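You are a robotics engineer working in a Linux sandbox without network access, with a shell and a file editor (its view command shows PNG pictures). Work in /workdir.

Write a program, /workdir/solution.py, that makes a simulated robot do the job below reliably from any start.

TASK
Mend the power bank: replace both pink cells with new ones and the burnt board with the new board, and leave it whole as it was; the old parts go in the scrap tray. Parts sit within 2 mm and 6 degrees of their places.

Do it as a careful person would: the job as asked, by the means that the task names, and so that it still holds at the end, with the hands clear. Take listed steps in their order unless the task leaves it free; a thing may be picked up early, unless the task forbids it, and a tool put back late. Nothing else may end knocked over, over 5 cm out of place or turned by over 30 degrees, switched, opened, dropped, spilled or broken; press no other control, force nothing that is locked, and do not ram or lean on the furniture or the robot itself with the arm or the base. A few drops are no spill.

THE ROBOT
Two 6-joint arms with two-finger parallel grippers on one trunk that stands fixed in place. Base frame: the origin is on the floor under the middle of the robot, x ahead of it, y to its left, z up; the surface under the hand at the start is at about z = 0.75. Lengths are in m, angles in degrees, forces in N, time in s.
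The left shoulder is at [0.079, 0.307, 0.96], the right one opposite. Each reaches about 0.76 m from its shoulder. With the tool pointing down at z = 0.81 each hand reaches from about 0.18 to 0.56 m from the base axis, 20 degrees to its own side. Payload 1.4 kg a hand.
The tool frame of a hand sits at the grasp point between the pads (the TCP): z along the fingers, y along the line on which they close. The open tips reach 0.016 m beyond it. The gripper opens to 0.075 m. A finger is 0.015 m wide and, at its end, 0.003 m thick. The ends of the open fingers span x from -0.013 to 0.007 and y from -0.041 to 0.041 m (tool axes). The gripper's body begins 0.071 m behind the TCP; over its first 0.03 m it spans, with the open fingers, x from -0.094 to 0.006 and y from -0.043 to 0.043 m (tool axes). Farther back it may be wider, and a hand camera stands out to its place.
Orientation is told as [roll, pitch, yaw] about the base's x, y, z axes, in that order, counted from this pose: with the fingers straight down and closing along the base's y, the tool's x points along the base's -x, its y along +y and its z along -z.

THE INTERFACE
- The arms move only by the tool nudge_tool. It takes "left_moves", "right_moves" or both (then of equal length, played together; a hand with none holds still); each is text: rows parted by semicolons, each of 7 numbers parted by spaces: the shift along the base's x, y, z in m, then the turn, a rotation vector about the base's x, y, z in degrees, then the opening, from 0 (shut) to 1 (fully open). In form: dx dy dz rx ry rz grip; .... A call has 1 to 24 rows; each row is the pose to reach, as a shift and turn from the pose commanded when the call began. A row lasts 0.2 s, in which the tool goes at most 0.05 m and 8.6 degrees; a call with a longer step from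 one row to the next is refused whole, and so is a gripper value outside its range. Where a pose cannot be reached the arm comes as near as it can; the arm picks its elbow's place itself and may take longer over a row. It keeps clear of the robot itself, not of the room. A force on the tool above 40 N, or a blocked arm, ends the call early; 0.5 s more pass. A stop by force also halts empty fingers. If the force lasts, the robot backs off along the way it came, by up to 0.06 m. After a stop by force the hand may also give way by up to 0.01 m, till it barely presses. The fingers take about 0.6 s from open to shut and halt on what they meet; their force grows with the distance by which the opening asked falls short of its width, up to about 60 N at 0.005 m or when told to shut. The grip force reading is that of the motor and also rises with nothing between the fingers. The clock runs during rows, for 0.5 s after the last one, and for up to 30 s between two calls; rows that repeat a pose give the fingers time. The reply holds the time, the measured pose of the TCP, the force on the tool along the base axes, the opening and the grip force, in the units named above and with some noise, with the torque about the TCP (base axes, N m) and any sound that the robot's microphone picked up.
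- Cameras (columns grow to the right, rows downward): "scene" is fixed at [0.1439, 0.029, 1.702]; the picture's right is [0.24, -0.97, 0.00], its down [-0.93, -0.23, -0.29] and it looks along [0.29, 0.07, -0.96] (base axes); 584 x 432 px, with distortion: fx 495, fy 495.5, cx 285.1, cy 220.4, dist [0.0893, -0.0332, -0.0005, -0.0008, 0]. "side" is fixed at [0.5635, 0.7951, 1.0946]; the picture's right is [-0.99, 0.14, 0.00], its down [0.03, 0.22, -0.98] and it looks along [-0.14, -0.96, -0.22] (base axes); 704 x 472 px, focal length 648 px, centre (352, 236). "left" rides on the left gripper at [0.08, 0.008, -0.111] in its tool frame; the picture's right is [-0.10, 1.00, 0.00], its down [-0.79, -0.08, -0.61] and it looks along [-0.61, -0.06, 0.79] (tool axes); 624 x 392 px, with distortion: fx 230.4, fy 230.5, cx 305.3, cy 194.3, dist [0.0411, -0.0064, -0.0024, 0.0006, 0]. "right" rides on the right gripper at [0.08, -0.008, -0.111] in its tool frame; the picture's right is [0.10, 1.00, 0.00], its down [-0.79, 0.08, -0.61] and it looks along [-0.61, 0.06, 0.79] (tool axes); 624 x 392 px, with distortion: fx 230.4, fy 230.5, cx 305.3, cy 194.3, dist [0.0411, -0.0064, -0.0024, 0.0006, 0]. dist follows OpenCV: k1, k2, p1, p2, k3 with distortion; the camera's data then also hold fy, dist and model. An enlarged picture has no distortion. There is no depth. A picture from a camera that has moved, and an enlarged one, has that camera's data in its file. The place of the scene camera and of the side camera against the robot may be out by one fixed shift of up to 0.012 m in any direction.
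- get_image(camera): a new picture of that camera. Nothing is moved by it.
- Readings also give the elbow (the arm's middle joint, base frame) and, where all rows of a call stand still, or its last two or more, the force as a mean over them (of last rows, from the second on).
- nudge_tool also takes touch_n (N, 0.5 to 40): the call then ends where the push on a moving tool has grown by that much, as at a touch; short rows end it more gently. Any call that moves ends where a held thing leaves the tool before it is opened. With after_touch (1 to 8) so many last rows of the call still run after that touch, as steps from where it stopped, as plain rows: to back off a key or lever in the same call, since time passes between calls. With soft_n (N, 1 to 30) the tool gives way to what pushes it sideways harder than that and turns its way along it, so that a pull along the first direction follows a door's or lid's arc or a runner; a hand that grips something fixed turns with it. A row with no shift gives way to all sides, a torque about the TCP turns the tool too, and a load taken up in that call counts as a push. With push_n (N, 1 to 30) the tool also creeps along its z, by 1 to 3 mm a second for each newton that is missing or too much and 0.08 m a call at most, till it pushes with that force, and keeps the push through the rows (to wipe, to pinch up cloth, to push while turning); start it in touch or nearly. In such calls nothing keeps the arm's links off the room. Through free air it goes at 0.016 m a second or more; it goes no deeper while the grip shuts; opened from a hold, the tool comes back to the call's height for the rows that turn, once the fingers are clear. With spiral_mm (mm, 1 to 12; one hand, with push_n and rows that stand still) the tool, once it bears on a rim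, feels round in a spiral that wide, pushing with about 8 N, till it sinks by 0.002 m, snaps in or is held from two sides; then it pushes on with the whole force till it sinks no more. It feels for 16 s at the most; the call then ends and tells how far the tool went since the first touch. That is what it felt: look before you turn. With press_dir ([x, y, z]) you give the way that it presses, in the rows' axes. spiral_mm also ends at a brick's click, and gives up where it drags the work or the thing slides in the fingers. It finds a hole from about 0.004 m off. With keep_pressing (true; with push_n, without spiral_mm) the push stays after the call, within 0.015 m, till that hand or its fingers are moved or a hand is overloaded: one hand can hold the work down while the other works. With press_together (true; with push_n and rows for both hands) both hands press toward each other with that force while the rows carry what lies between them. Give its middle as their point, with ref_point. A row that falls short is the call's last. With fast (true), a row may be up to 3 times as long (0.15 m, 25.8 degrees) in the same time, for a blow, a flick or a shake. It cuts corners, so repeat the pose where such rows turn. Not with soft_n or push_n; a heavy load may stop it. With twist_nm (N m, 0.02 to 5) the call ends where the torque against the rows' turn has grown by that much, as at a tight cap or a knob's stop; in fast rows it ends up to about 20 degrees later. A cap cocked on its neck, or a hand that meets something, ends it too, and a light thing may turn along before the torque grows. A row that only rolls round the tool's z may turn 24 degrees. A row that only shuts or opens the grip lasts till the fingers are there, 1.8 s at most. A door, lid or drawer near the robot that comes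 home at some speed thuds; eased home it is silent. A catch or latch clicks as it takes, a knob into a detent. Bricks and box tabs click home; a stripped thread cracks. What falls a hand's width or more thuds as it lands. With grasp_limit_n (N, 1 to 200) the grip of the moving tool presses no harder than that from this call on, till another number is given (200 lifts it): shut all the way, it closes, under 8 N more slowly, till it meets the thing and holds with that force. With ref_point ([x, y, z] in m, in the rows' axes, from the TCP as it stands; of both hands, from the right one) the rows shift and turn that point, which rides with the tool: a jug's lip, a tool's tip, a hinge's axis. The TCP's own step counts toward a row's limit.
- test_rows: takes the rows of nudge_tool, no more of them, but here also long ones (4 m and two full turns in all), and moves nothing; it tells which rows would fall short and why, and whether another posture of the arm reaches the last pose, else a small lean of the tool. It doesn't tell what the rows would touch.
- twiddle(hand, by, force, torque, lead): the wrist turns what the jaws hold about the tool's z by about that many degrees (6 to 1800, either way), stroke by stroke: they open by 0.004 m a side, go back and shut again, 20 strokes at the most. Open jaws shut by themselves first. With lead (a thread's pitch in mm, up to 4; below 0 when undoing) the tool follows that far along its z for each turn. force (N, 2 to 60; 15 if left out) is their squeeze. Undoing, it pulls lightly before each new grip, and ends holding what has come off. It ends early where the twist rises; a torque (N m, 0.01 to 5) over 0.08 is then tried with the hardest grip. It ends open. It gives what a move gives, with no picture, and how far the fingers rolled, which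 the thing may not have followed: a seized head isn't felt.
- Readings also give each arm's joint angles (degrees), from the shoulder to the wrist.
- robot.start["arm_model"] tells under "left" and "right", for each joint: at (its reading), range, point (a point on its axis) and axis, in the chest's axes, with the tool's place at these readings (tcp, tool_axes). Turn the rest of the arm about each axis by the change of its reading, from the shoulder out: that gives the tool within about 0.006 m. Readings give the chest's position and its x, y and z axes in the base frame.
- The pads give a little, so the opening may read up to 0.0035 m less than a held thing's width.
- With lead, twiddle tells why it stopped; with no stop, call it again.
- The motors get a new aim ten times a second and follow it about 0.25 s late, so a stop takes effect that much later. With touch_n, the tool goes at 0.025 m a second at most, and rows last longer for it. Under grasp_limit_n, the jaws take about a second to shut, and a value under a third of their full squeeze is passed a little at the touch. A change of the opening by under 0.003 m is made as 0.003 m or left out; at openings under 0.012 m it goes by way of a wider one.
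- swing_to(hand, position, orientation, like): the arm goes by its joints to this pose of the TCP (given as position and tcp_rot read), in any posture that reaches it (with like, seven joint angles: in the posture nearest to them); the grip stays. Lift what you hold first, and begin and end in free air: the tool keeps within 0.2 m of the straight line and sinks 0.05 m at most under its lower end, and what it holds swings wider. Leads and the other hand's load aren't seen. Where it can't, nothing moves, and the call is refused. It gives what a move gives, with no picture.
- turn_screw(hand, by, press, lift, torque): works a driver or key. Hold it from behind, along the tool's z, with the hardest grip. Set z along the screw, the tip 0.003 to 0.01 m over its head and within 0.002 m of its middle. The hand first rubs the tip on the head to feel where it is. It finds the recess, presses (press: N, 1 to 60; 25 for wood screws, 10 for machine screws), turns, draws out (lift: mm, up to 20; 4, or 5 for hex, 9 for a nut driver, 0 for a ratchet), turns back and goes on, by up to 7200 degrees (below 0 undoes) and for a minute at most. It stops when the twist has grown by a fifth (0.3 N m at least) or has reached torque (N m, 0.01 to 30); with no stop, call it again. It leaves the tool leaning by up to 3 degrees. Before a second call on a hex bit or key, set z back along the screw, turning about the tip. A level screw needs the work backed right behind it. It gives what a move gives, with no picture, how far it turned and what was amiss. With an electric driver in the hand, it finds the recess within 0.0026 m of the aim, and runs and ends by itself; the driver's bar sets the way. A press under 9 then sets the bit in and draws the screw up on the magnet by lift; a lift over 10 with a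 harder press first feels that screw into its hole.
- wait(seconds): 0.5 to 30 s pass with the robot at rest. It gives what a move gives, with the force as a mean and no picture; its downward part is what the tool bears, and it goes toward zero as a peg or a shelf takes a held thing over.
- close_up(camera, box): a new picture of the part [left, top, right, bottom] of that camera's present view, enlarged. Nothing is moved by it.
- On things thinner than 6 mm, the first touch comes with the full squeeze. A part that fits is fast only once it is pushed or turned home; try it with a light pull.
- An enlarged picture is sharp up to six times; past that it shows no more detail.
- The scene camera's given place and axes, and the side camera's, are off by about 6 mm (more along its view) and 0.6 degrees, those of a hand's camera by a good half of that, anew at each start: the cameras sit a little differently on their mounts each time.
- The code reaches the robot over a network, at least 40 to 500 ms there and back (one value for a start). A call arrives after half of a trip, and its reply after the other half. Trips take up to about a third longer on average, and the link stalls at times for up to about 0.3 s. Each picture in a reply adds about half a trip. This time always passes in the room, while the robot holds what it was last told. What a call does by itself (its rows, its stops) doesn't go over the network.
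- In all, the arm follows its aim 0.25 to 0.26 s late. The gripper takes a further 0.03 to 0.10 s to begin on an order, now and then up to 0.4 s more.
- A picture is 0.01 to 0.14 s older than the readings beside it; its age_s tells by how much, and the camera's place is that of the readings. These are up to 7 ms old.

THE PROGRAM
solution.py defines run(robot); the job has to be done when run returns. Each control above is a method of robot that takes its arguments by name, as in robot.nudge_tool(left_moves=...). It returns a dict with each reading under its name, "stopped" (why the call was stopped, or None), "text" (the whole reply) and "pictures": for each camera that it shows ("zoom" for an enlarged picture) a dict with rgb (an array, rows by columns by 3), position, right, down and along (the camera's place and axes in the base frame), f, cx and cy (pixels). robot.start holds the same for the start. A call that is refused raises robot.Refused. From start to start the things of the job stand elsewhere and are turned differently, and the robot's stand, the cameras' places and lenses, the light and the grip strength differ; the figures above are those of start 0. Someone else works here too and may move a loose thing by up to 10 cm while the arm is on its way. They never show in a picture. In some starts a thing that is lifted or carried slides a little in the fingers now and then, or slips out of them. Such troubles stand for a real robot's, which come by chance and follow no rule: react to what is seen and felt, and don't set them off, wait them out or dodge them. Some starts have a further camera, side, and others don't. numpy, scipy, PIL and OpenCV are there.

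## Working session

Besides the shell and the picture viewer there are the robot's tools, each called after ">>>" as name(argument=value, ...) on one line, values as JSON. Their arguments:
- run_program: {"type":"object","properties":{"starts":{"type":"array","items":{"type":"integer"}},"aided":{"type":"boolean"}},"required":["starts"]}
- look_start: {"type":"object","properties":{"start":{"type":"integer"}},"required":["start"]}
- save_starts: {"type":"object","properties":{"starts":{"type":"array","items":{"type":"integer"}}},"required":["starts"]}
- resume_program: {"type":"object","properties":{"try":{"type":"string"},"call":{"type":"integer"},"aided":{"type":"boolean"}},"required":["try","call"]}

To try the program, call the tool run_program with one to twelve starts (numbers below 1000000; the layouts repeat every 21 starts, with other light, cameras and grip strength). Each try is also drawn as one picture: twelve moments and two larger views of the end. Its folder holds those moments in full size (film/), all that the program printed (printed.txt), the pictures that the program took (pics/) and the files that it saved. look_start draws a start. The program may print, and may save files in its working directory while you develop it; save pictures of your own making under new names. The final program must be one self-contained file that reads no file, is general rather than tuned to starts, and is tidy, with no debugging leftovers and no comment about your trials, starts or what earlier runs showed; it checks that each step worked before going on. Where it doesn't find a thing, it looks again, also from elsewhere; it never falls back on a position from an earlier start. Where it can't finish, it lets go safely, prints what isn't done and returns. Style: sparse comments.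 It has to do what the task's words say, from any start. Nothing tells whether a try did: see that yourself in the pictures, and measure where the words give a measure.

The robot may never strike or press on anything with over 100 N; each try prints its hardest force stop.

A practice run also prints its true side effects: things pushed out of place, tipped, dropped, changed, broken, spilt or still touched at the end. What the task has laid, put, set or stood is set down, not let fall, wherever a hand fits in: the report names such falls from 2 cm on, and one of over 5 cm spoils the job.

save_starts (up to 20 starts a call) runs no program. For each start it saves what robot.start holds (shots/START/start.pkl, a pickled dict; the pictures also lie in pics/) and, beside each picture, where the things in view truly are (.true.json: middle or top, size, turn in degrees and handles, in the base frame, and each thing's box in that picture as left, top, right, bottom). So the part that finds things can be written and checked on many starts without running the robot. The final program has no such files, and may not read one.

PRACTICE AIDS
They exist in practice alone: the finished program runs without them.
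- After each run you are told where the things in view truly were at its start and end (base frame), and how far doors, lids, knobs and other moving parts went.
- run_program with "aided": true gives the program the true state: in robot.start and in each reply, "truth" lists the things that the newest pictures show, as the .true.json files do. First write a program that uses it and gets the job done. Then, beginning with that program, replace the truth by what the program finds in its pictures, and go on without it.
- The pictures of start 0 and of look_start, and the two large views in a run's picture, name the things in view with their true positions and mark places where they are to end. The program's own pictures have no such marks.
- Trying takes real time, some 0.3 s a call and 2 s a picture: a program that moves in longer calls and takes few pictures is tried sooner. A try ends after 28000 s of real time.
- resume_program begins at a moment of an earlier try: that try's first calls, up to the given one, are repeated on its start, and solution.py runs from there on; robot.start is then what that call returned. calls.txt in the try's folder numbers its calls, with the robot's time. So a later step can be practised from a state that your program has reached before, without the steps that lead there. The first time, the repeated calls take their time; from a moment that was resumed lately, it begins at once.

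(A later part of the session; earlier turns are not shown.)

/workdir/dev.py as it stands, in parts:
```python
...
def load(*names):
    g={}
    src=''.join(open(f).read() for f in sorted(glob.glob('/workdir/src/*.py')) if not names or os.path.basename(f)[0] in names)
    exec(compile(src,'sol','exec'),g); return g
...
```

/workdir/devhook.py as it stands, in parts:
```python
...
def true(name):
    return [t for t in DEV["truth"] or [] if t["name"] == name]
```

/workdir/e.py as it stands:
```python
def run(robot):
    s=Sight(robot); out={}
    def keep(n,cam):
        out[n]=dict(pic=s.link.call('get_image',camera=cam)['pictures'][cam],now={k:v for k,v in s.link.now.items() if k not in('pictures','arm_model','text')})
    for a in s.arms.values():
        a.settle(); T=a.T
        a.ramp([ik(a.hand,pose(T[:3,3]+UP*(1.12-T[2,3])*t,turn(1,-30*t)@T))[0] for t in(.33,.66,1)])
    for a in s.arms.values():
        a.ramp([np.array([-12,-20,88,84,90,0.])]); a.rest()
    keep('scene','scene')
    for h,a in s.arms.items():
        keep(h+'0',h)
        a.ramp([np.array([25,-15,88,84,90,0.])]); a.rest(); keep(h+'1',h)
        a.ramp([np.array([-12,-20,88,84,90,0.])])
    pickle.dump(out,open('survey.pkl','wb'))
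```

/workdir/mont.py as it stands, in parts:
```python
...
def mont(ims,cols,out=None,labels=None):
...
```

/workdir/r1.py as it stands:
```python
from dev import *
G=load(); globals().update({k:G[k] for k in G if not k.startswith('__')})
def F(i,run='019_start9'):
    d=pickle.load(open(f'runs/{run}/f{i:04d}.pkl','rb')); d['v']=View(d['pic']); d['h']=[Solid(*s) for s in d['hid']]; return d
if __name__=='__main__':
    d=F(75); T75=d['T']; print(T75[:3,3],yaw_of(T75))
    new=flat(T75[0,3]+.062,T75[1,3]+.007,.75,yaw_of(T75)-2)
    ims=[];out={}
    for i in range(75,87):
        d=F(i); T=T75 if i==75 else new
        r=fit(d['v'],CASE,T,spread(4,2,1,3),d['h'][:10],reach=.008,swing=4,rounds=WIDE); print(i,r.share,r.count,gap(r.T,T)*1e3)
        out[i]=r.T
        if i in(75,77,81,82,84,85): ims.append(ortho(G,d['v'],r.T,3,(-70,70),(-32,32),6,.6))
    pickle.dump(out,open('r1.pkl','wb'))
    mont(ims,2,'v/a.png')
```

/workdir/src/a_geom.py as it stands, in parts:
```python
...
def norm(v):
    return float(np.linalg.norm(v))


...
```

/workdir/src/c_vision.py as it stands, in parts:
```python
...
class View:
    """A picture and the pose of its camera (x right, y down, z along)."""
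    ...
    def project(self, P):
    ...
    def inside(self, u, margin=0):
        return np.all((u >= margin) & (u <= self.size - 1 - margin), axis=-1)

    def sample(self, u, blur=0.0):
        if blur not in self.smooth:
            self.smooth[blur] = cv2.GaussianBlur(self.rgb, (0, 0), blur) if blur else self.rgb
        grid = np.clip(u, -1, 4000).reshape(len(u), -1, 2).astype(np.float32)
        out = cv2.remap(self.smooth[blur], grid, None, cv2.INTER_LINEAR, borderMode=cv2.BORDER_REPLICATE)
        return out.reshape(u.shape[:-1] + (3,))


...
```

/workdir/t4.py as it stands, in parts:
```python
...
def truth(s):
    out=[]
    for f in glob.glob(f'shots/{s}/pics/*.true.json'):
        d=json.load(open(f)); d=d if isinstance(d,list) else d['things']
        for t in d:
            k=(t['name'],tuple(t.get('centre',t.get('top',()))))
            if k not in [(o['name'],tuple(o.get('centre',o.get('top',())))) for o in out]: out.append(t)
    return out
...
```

View /workdir/v/a.png

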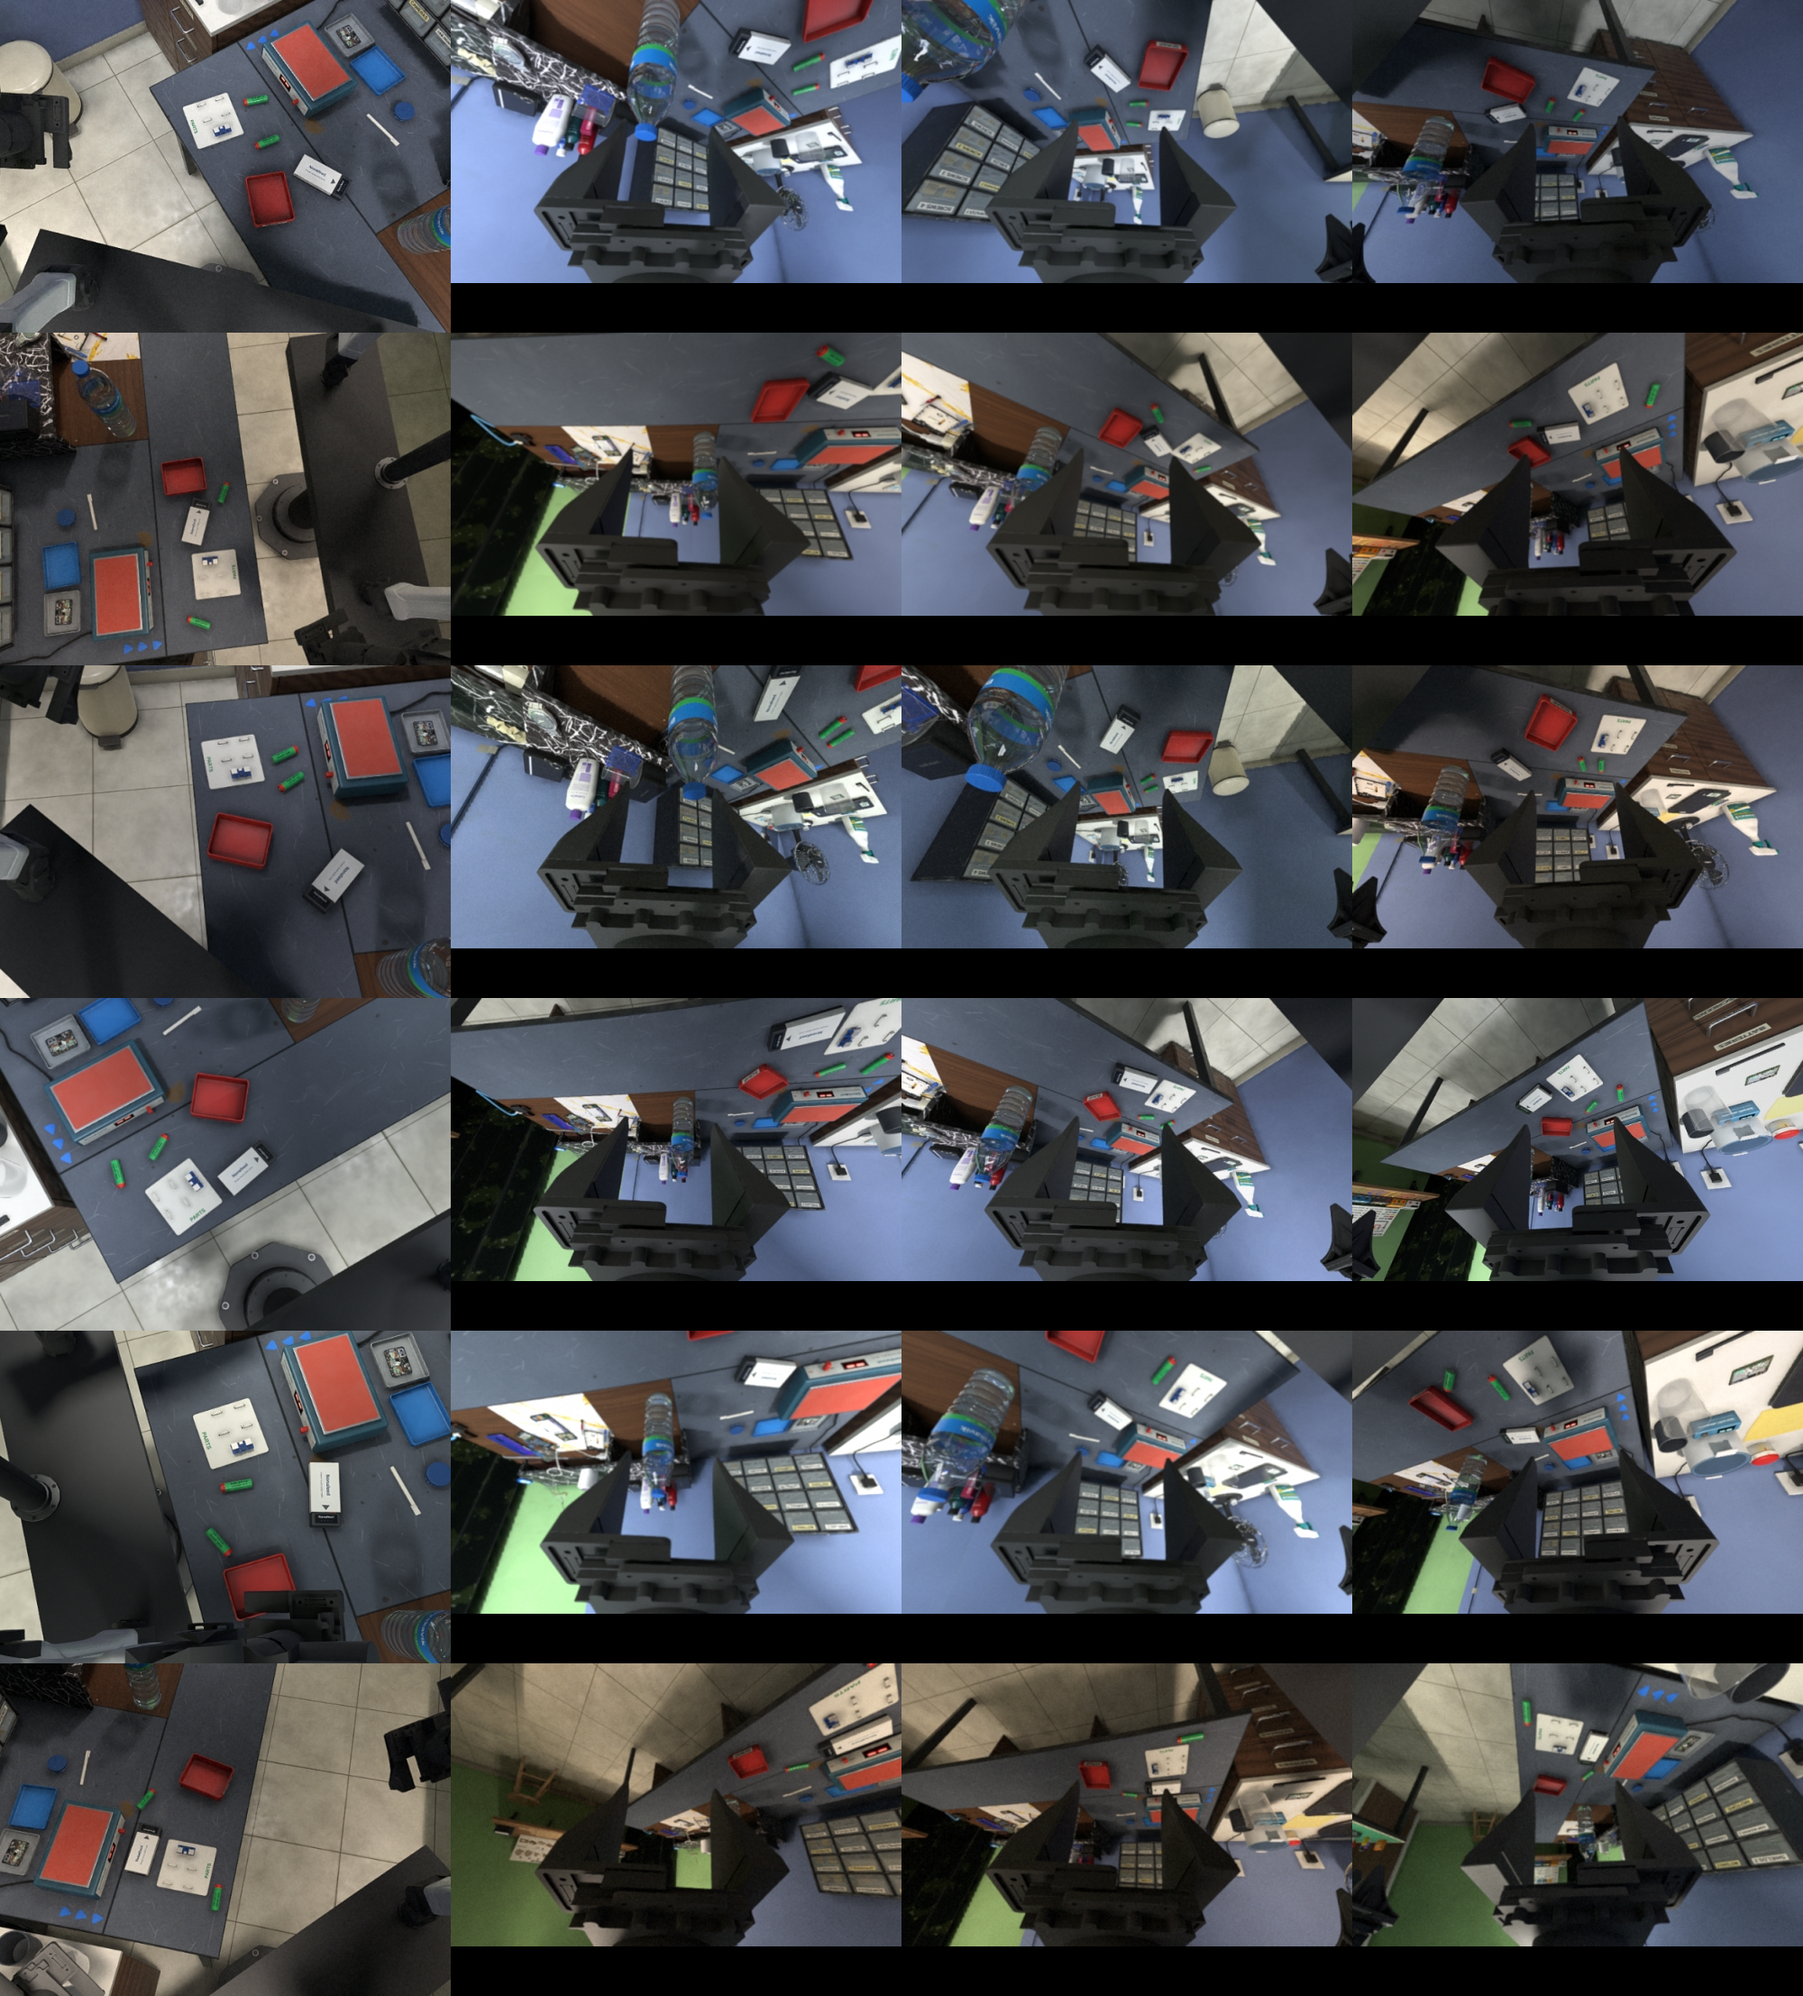

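```bash
cd /workdir; cat > sv.py <<'E'
from r1 import *
from t4 import truth
LAY=(0,1,3,4,5,6,10,13,14,17)
def SV(s): return pickle.load(open(f'runs/030_start{s}/survey.pkl','rb'))
def TR(s):
    out=truth(s)
    for f in glob.glob(f'runs/030_start{s}/pics/*.true.json'):
        d=json.load(open(f)); d=d if isinstance(d,list) else d['things']
        out+=[t for t in d if (t['name'],t.get('centre')) not in [(o['name'],o.get('centre')) for o in out]]
    return out
if __name__=='__main__':
    xs=np.arange(.1,.85,.003); ys=np.arange(-.55,.55,.003); X,Y=np.meshgrid(xs,ys,indexing='ij'); ims=[]
    for s in LAY:
        d=SV(s); v=View(d['scene']['pic']); u=v.project(np.stack([X,Y,0*X+.755],-1)); im=v.sample(u,.7)+4; ok=v.inside(u)
        l=np.log(im); core=ok&(X>.25)&(X<.65)&(abs(Y)<.3); L=l.mean(-1); ch=np.stack([l[...,0]-l[...,1],l[...,2]-l[...,1]],-1)
        sel=core&(L<np.percentile(L[core],70)); m=np.median(ch[sel],0)
        for r in(.1,.05,.04): k=sel&(np.linalg.norm(ch-m,axis=-1)<r); m=ch[k].mean(0)
        L0=np.median(L[k]); print(s,'mat',m,np.exp(L0).round(),'share %.2f'%(k.sum()/core.sum()))
        ims.append(np.ascontiguousarray(np.clip(np.stack([128+(ch[...,1]-m[1])*500,128+(L-L0)*100,128+(ch[...,0]-m[0])*500],-1)*ok[...,None],0,255).astype(np.uint8)[::-1,::-1]))
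    mont([cv2.resize(i,None,fx=1.5,fy=1.5) for i in ims],4,'v/a.png')
E
python3 sv.py
```

```text
0 mat [-0.07  0.13] 84.0 share 0.55
1 mat [-0.    0.04] 65.0 share 0.48
3 mat [-0.02  0.08] 81.0 share 0.46
4 mat [-0.09  0.08] 67.0 share 0.53
5 mat [-0.07  0.14] 58.0 share 0.54
6 mat [-0.04  0.04] 69.0 share 0.53
10 mat [-0.1   0.14] 76.0 share 0.48
13 mat [-0.09  0.05] 61.0 share 0.53
14 mat [-0.08  0.08] 78.0 share 0.49
17 mat [-0.01  0.05] 70.0 share 0.38
```

View /workdir/v/a.png

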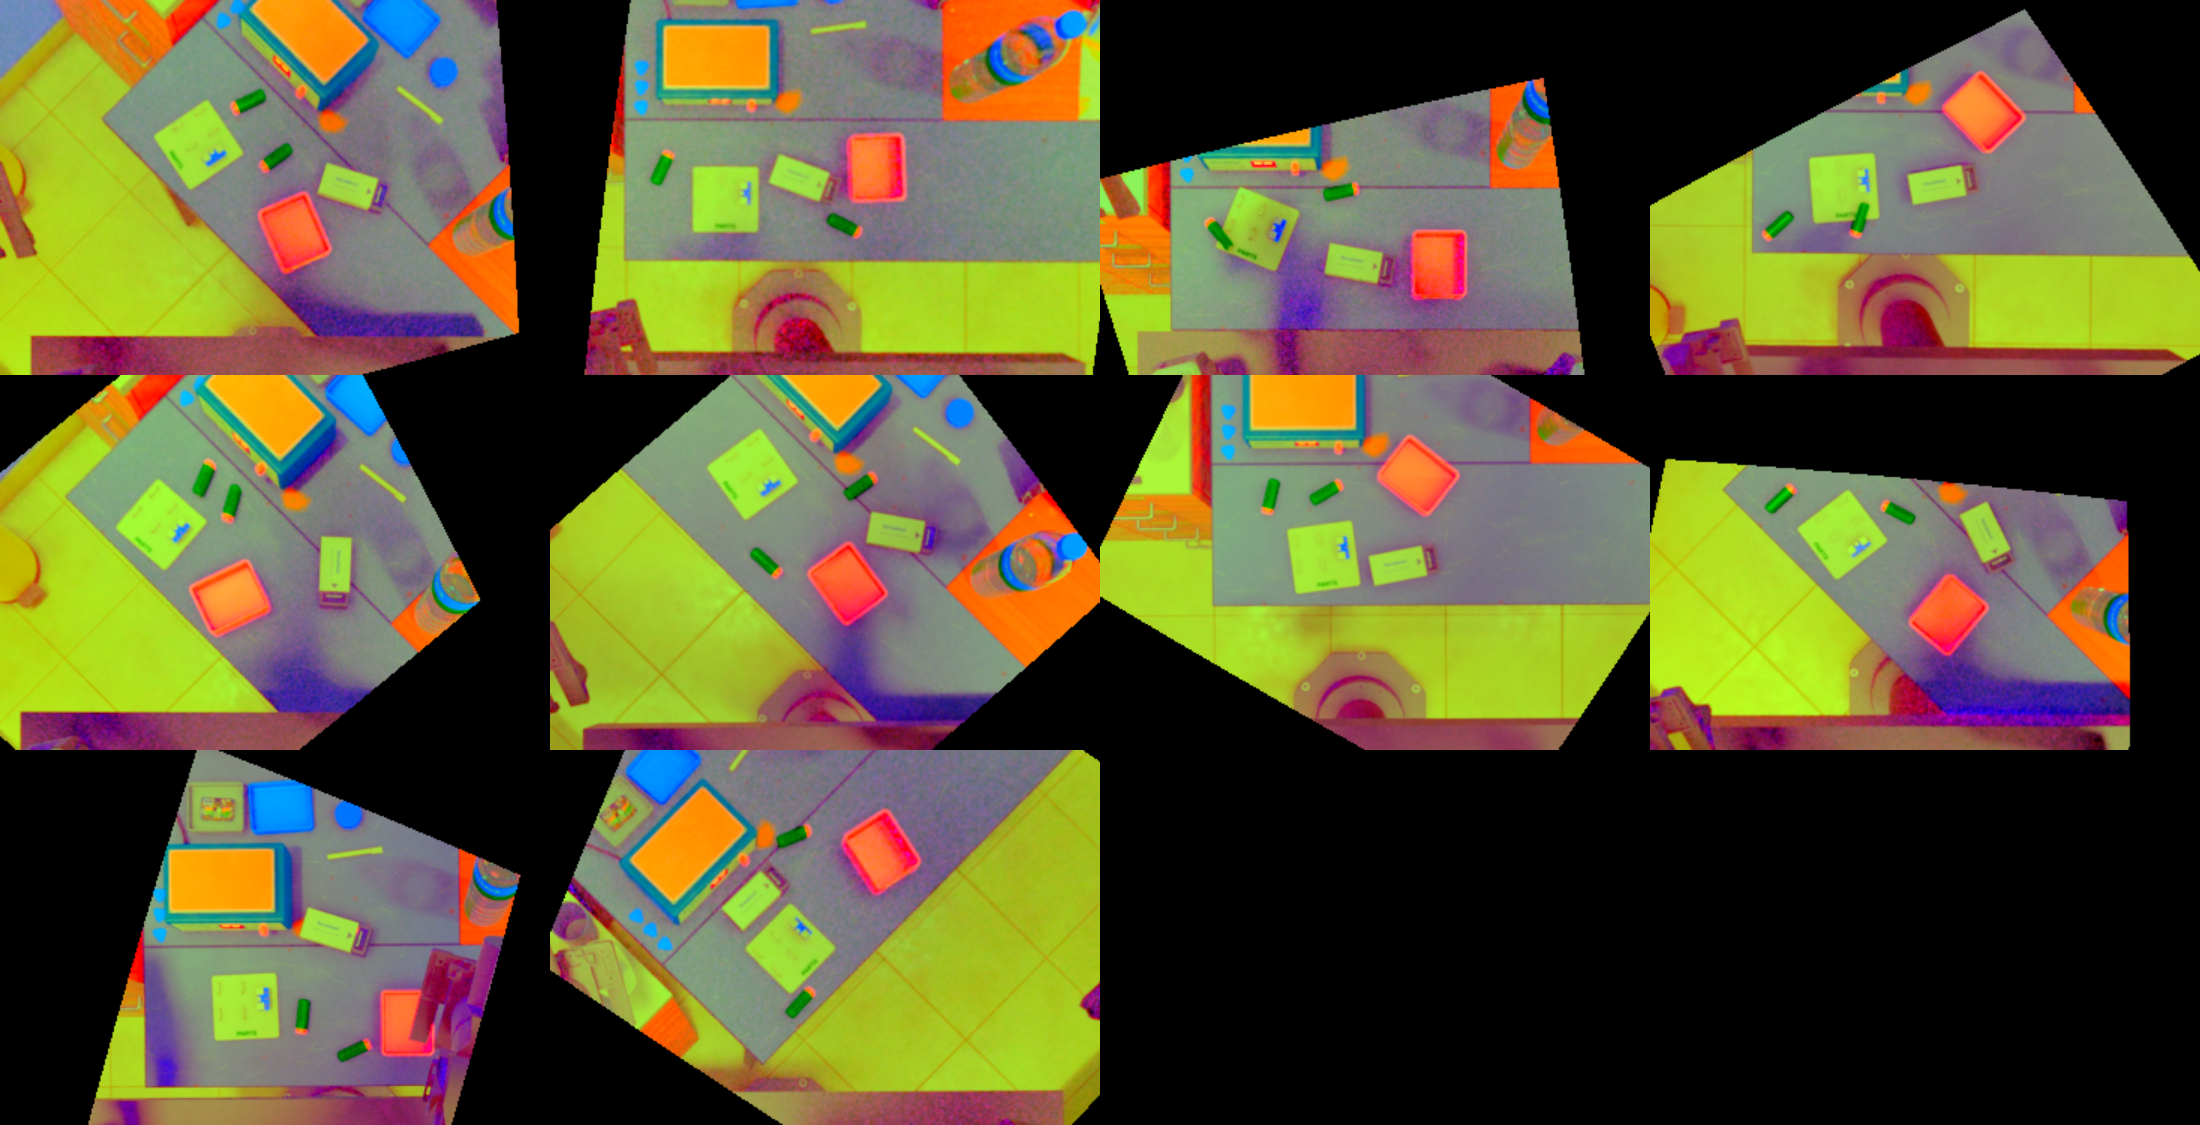

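```bash
cd /workdir && cat build.sh && wc -l src/*.py && cat src/a_geom.py src/b_arm.py
```

```text
#!/bin/sh
# build.sh final | dev | e (experiment)
cd /workdir
case $1 in
final) cat src/*.py > solution.py;;
dev) cat src/*.py devhook.py > solution.py;;
e) cat src/*.py devhook.py e.py > solution.py;;
esac
python3 -c "import ast;ast.parse(open('solution.py').read())"
  134 src/a_geom.py
  257 src/b_arm.py
  306 src/c_vision.py
   84 src/d_shapes.py
  208 src/e_sight.py
  989 total
"""Mend the power bank: open it, swap both cells and the board, and close it again."""
import copy
import functools
import itertools
import math

import cv2
import numpy as np
from scipy import ndimage
from scipy.spatial import ConvexHull
from scipy.spatial.transform import Rotation

MM = 1e-3
DEG = math.pi / 180
HANDS = ("left", "right")
SIDE = {"left": 1, "right": -1}
UP = np.array([0.0, 0.0, 1.0])


class Trouble(Exception):
    """A step did not work out."""


# ---------------------------------------------------------------- poses

def rot(vector):
    return cv2.Rodrigues(np.asarray(vector, float).reshape(3, 1))[0]


def rotvec(R):
    return Rotation.from_matrix(R[:3, :3]).as_rotvec()


def pose(p=(0, 0, 0), R=None):
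    T = np.eye(4)
    T[:3, 3] = p
    if R is not None:
        T[:3, :3] = R[:3, :3]
    return T


def turn(axis, degrees):
    c, s = math.cos(degrees * DEG), math.sin(degrees * DEG)
    i, j = (axis + 1) % 3, (axis + 2) % 3
    T = np.eye(4)
    T[i, i], T[i, j], T[j, i], T[j, j] = c, -s, s, c
    return T


def flat(x, y, z, yaw):
    return pose((x, y, z), turn(2, yaw))


def inv(T):
    return pose(-T[:3, :3].T @ T[:3, 3], T[:3, :3].T)


def apply(T, P):
    return np.asarray(P, float) @ T[:3, :3].T + T[:3, 3]


def shifted(T, d):
    return pose(T[:3, 3] + d, T)


def nudged(T, step):
    return pose(T[:3, 3] + step[:3], rot(step[3:]) @ T[:3, :3])


def gap(A, B):
    """Shift and turn, in outer axes, that take B to A."""
    return np.r_[A[:3, 3] - B[:3, 3], rotvec(A[:3, :3] @ B[:3, :3].T)]


def yaw_of(T):
    return math.atan2(T[1, 0], T[0, 0]) / DEG


def tilt_of(T):
    return math.acos(min(1.0, max(-1.0, T[2, 2]))) / DEG


def wrap(degrees):
    return (degrees + 180) % 360 - 180


def norm(v):
    return float(np.linalg.norm(v))


def unit(v):
    v = np.asarray(v, float)
    return v / np.maximum(np.linalg.norm(v, axis=-1, keepdims=True), 1e-12)


class Solid:
    """A convex body, as corners and half-spaces."""

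    def __init__(self, corners, planes=None):
        self.corners = np.asarray(corners, float)
        if planes is None:
            planes = np.unique(ConvexHull(self.corners).equations.round(6), axis=0)
        self.planes = planes

    def at(self, T, grow=0.0):
        n = self.planes[:, :3] @ T[:3, :3].T
        return Solid(apply(T, self.corners), np.c_[n, self.planes[:, 3] - n @ T[:3, 3] - grow])

    def distance(self, P):
        return (P @ self.planes[:, :3].T + self.planes[:, 3]).max(axis=-1)

    def hides(self, eye, P, slack=0.4 * MM):
        ray = P - eye
        start = self.planes[:, :3] @ eye + self.planes[:, 3]
        rate = ray @ self.planes[:, :3].T
        rate[np.abs(rate) < 1e-12] = 1e-12
        t = -start / rate
        enter = np.where(rate < 0, t, 0).max(axis=1)
        leave = np.where(rate > 0, t, 1).min(axis=1)
        return (np.minimum(leave, 1) - enter) * np.linalg.norm(ray, axis=1) > slack


def block(x, y, z):
    """A box from its spans in mm."""
    return Solid(np.array(list(itertools.product(x, y, z))) * MM)


def prism(profile, y):
    return Solid(np.array([(x, side, z) for x, z in profile for side in y]) * MM)


def rod(x, radius):
    a = np.arange(12) * math.pi / 6
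    return Solid(np.array([(e, radius * math.cos(t), radius * math.sin(t)) for e in x for t in a]) * MM)


# ---------------------------------------------------------------- the arms

DOWN = np.diag([-1.0, 1.0, -1.0, 1.0])
WRIST = np.array([-0.044, 0.0, -0.1663])
UPPER, FORE, NECK, BEND = 0.264, 0.2522, 0.074, 13.77
LIMITS = np.array([[-148, 173], [-88, 118], [2, 175], [-88, 88], [2, 178], [-118, 118]], float)
STIFFNESS = np.array([80, 80, 80, 10, 10, 10.0]) * DEG
FRICTION = np.array([0.14, 0.30, 0.15, 0.13, 0.22, 0.2])
OPEN, TIP = 75.0, 16.0


def root(hand):
    return np.array([0.06, 0.3 * SIDE[hand], 0.96])


def ik(hand, T):
    """Joint angles for a tool pose, and how much reach is to spare."""
    side = SIDE[hand]
    x, y, z = T[:3, 3] + T[:3, :3] @ WRIST - root(hand)
    heading = math.atan2(y, x) / DEG
    M = (turn(2, -heading) @ T @ DOWN)
    pitch, lean, roll = math.atan2(M[0, 2], M[2, 2]), -math.asin(np.clip(M[1, 2], -1, 1)), math.atan2(M[1, 0], M[1, 1])
    r, z = math.hypot(x, y) - 0.02 + NECK * math.sin(pitch), z + NECK * math.cos(pitch)
    d = math.hypot(r, z)
    e = math.acos(max(-1.0, min(1.0, (d * d - UPPER ** 2 - FORE ** 2) / (2 * UPPER * FORE))))
    shoulder = 90 - (math.atan2(z, r) + math.atan2(FORE * math.sin(e), UPPER + FORE * math.cos(e))) / DEG
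    elbow = BEND + e / DEG
    return np.array([-side * heading, shoulder, elbow, 180 + pitch / DEG - shoulder - elbow,
                     90 + side * lean / DEG, side * roll / DEG]), UPPER + FORE - d


def links(hand, q):
    """Tool pose, the joints' places and the joints' axes."""
    side = SIDE[hand]
    A = turn(2, -side * q[0])
    pitch = q[1] + q[2] + q[3]
    places = [root(hand)]
    for length, rise in ((0.02, 0), (UPPER, 90 - q[1]), (FORE, 90 + BEND - q[1] - q[2]), (NECK, 90 - pitch)):
        places.append(places[-1] + length * (A[:3, 0] * math.cos(rise * DEG) + UP * math.sin(rise * DEG)))
    B = A @ turn(1, pitch - 180)
    T = B @ turn(0, side * (q[4] - 90)) @ turn(2, side * q[5]) @ DOWN
    T[:3, 3] = places[-1] - T[:3, :3] @ WRIST
    axes = [-side * UP, A[:3, 1], A[:3, 1], A[:3, 1], side * B[:3, 0], -side * T[:3, 2]]
    return T, np.array(places + places[-1:]), np.array(axes)


def fk(hand, q):
    return links(hand, q)[0]


def jacobian(hand, q):
    T, places, axes = links(hand, q)
    return np.vstack([np.cross(axes, T[:3, 3] - places).T, axes.T])


def reachable(hand, T, margin=5.0):
    q, spare = ik(hand, T)
    return spare > 0.0015 * margin and bool(np.all((q > LIMITS[:, 0] + margin) & (q < LIMITS[:, 1] - margin)))


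def between(A, B, t):
    return nudged(A, t * gap(B, A))


class Estimate:
    """One Kalman filter for the arms' errors, the cameras' mounts and the places of things."""

    def __init__(self):
        self.P = np.zeros((0, 0))
        self.value, self.slot = {}, {}

    def set(self, key, value, sigma):
        if key not in self.slot:
            self.slot[key] = slice(len(self.P), len(self.P) + 6)
            self.P = np.pad(self.P, (0, 6))
        self.value[key] = value
        self.fade(key, np.zeros(6), sigma)

    def fade(self, key, keep, sigma):
        s = self.slot[key]
        self.P[s] *= keep[:, None]
        self.P[:, s] *= keep
        self.P[s, s] += np.diag(np.square(sigma))

    def matrix(self, parts):
        H = np.zeros((6, len(self.P)))
        for key, block in parts.items():
            H[:, self.slot[key]] = block
        return H

    def doubt(self, parts):
        H = self.matrix(parts)
        return H @ self.P @ H.T

    def update(self, parts, miss, noise):
        H = self.matrix(parts)
        K = self.P @ H.T @ np.linalg.inv(H @ self.P @ H.T + noise)
        step = K @ miss
        keep = np.eye(len(self.P)) - K @ H
        self.P = keep @ self.P @ keep.T + K @ noise @ K.T
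        for key, s in self.slot.items():
            v = self.value[key]
            self.value[key] = nudged(v, step[s]) if v.ndim == 2 else v + step[s]


def sigmas(shift, height, tilt, yaw):
    return np.array([shift * MM, shift * MM, height * MM, tilt * DEG, tilt * DEG, yaw * DEG])


def lever(r):
    """Takes a small motion to the same motion about a point r further on."""
    A = np.eye(6)
    A[:3, 3:] = np.cross(r, np.eye(3))
    return A


class Link:
    """The robot and its latest readings."""

    def __init__(self, robot):
        self.robot = robot
        self.now = dict(robot.start)
        self.heard = ""

    def call(self, name, **arguments):
        reply = getattr(self.robot, name)(**arguments)
        self.now.update(reply)
        self.heard += "".join(line for line in reply.get("text", "").splitlines() if line.startswith("heard"))
        return reply


class Arm:
    PLAY = np.array([0.14, 0.08, 0.08, 0.12, 0.12, 0.12])
    PLAY_SPAN = np.array([0.3, 4, 4, 4, 2, 2])

    def __init__(self, link, estimate, hand):
        self.link, self.estimate, self.hand = link, estimate, hand
        self.opening, self.aim, self.lag, self.load = OPEN, self.joints, np.zeros(6), None
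        estimate.set((hand, "zero"), np.zeros(6), [1.2, 1.2, 1.2, 2.5, 1.5, 2.0])
        estimate.set((hand, "play"), np.zeros(6), self.PLAY)
        estimate.set((hand, "mount"), np.eye(4), sigmas(4, 4, 0.4, 0.4))

    @property
    def reading(self):
        now = self.link.now
        R = Rotation.from_euler("xyz", now[self.hand + "_tcp_rot"], degrees=True).as_matrix()
        return pose(now[self.hand + "_position"], R) @ DOWN

    @property
    def joints(self):
        return ik(self.hand, self.reading)[0]

    @property
    def error(self):
        return self.estimate.value[self.hand, "zero"] + self.estimate.value[self.hand, "play"]

    @property
    def q(self):
        return self.joints + self.error

    @property
    def T(self):
        return fk(self.hand, self.q)

    @property
    def mount(self):
        return self.estimate.value[self.hand, "mount"]

    @property
    def width(self):
        return self.link.now[self.hand + "_gripper_width"] / MM

    @property
    def force(self):
        """The force that the soft joints put on what the tool touches."""
        J = jacobian(self.hand, self.joints)[:3]
        torque = (self.aim - self.joints) * STIFFNESS
        w = 1 / (FRICTION * STIFFNESS)
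        return np.linalg.lstsq((J * w).T, torque * w, rcond=None)[0]

    def rest(self):
        self.link.call("wait", seconds=0.5)

    def settle(self):
        """Make the commanded pose known again by aiming at the pose that is read."""
        now = self.link.now
        aim = self.joints
        try:
            self.link.call("swing_to", hand=self.hand, position=list(now[self.hand + "_position"]),
                           orientation=list(now[self.hand + "_tcp_rot"]), like=list(now[self.hand + "_joint angles"]))
        except self.link.robot.Refused:
            pass
        self.aim = aim

    def play(self, aims):
        """Run through joint aims, one row each; False if the arm was stopped."""
        before = self.joints
        done = True
        for i in range(0, len(aims), 18):
            start = fk(self.hand, self.aim)
            rows = [np.r_[gap(fk(self.hand, q), start) / np.repeat([1, DEG], 3), self.opening / OPEN]
                    for q in aims[i:i + 18]]
            text = "; ".join(" ".join("%.6f" % v for v in row) for row in rows)
            reply = self.link.call("nudge_tool", **{self.hand + "_moves": text})
            self.aim = aims[i:i + 18][-1]
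            if reply["stopped"] or "out of reach" in reply["text"]:
                self.settle()
                done = False
                break
        keep = np.exp(-np.abs(self.joints - before) / self.PLAY_SPAN)
        self.estimate.value[self.hand, "play"] *= keep
        self.estimate.fade((self.hand, "play"), keep, self.PLAY * np.sqrt(1 - keep ** 2))
        return done

    def ramp(self, corners, step=0.03, least=3):
        """Move the aim through joint-space corners, easing in and out."""
        knots = [self.aim]
        for corner in corners:
            knots += list(np.linspace(knots[-1], corner, 9)[1:])
        poses = [fk(self.hand, q) for q in knots]
        moves = np.array([gap(b, a) for a, b in zip(poses, poses[1:])])
        turns = np.maximum(np.linalg.norm(moves[:, 3:], axis=1) / DEG, np.abs(np.diff(knots, axis=0)).max(1))
        rows = np.maximum(np.linalg.norm(moves[:, :3], axis=1) / step, turns / min(6.5, step / 0.0035))
        way = np.r_[0, np.cumsum(rows + 1e-9)]
        count = max(least, math.ceil(way[-1]) + 2)
        speed = np.minimum(np.minimum(np.arange(1, count + 1), np.arange(count, 0, -1)), 3)
        stops = np.cumsum(speed) / speed.sum() * way[-1]
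        return self.play(list(np.array([np.interp(stops, way, column) for column in np.array(knots).T]).T))

    def move(self, T, step=0.012):
        """Take the tool along a straight line to T, leading the joints by their friction."""
        start = self.T
        if not reachable(self.hand, T, 0.5):
            raise Trouble("a pose is out of reach")
        count = 1 + int(norm(gap(T, start)[:3]) / 0.01)
        path = [ik(self.hand, between(start, T, (i + 1) / count))[0] - self.error for i in range(count)]
        self.lag = np.clip((path[-1] - self.joints) / 0.5, -1, 1) * FRICTION
        return self.ramp([q + self.lag for q in path], step)

    def creep(self, T, gain=0.6):
        """A short step to T that makes up for how the joints have been trailing their aim."""
        self.lag += gain * (self.aim - self.joints - self.lag)
        return self.ramp([ik(self.hand, T)[0] - self.error + self.lag], 0.004, 2)

    def press(self, force, step=0.012):
        """Lean on what the tool touches with this force."""
        J = jacobian(self.hand, self.joints)[:3]
        return self.ramp([self.joints + J.T @ force / STIFFNESS], step)

    def relax(self):
        return self.ramp([self.joints], 0.02)

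    def grip(self, opening):
        self.opening = min(OPEN, max(0.0, opening))
        self.play([self.aim] * 3)
```

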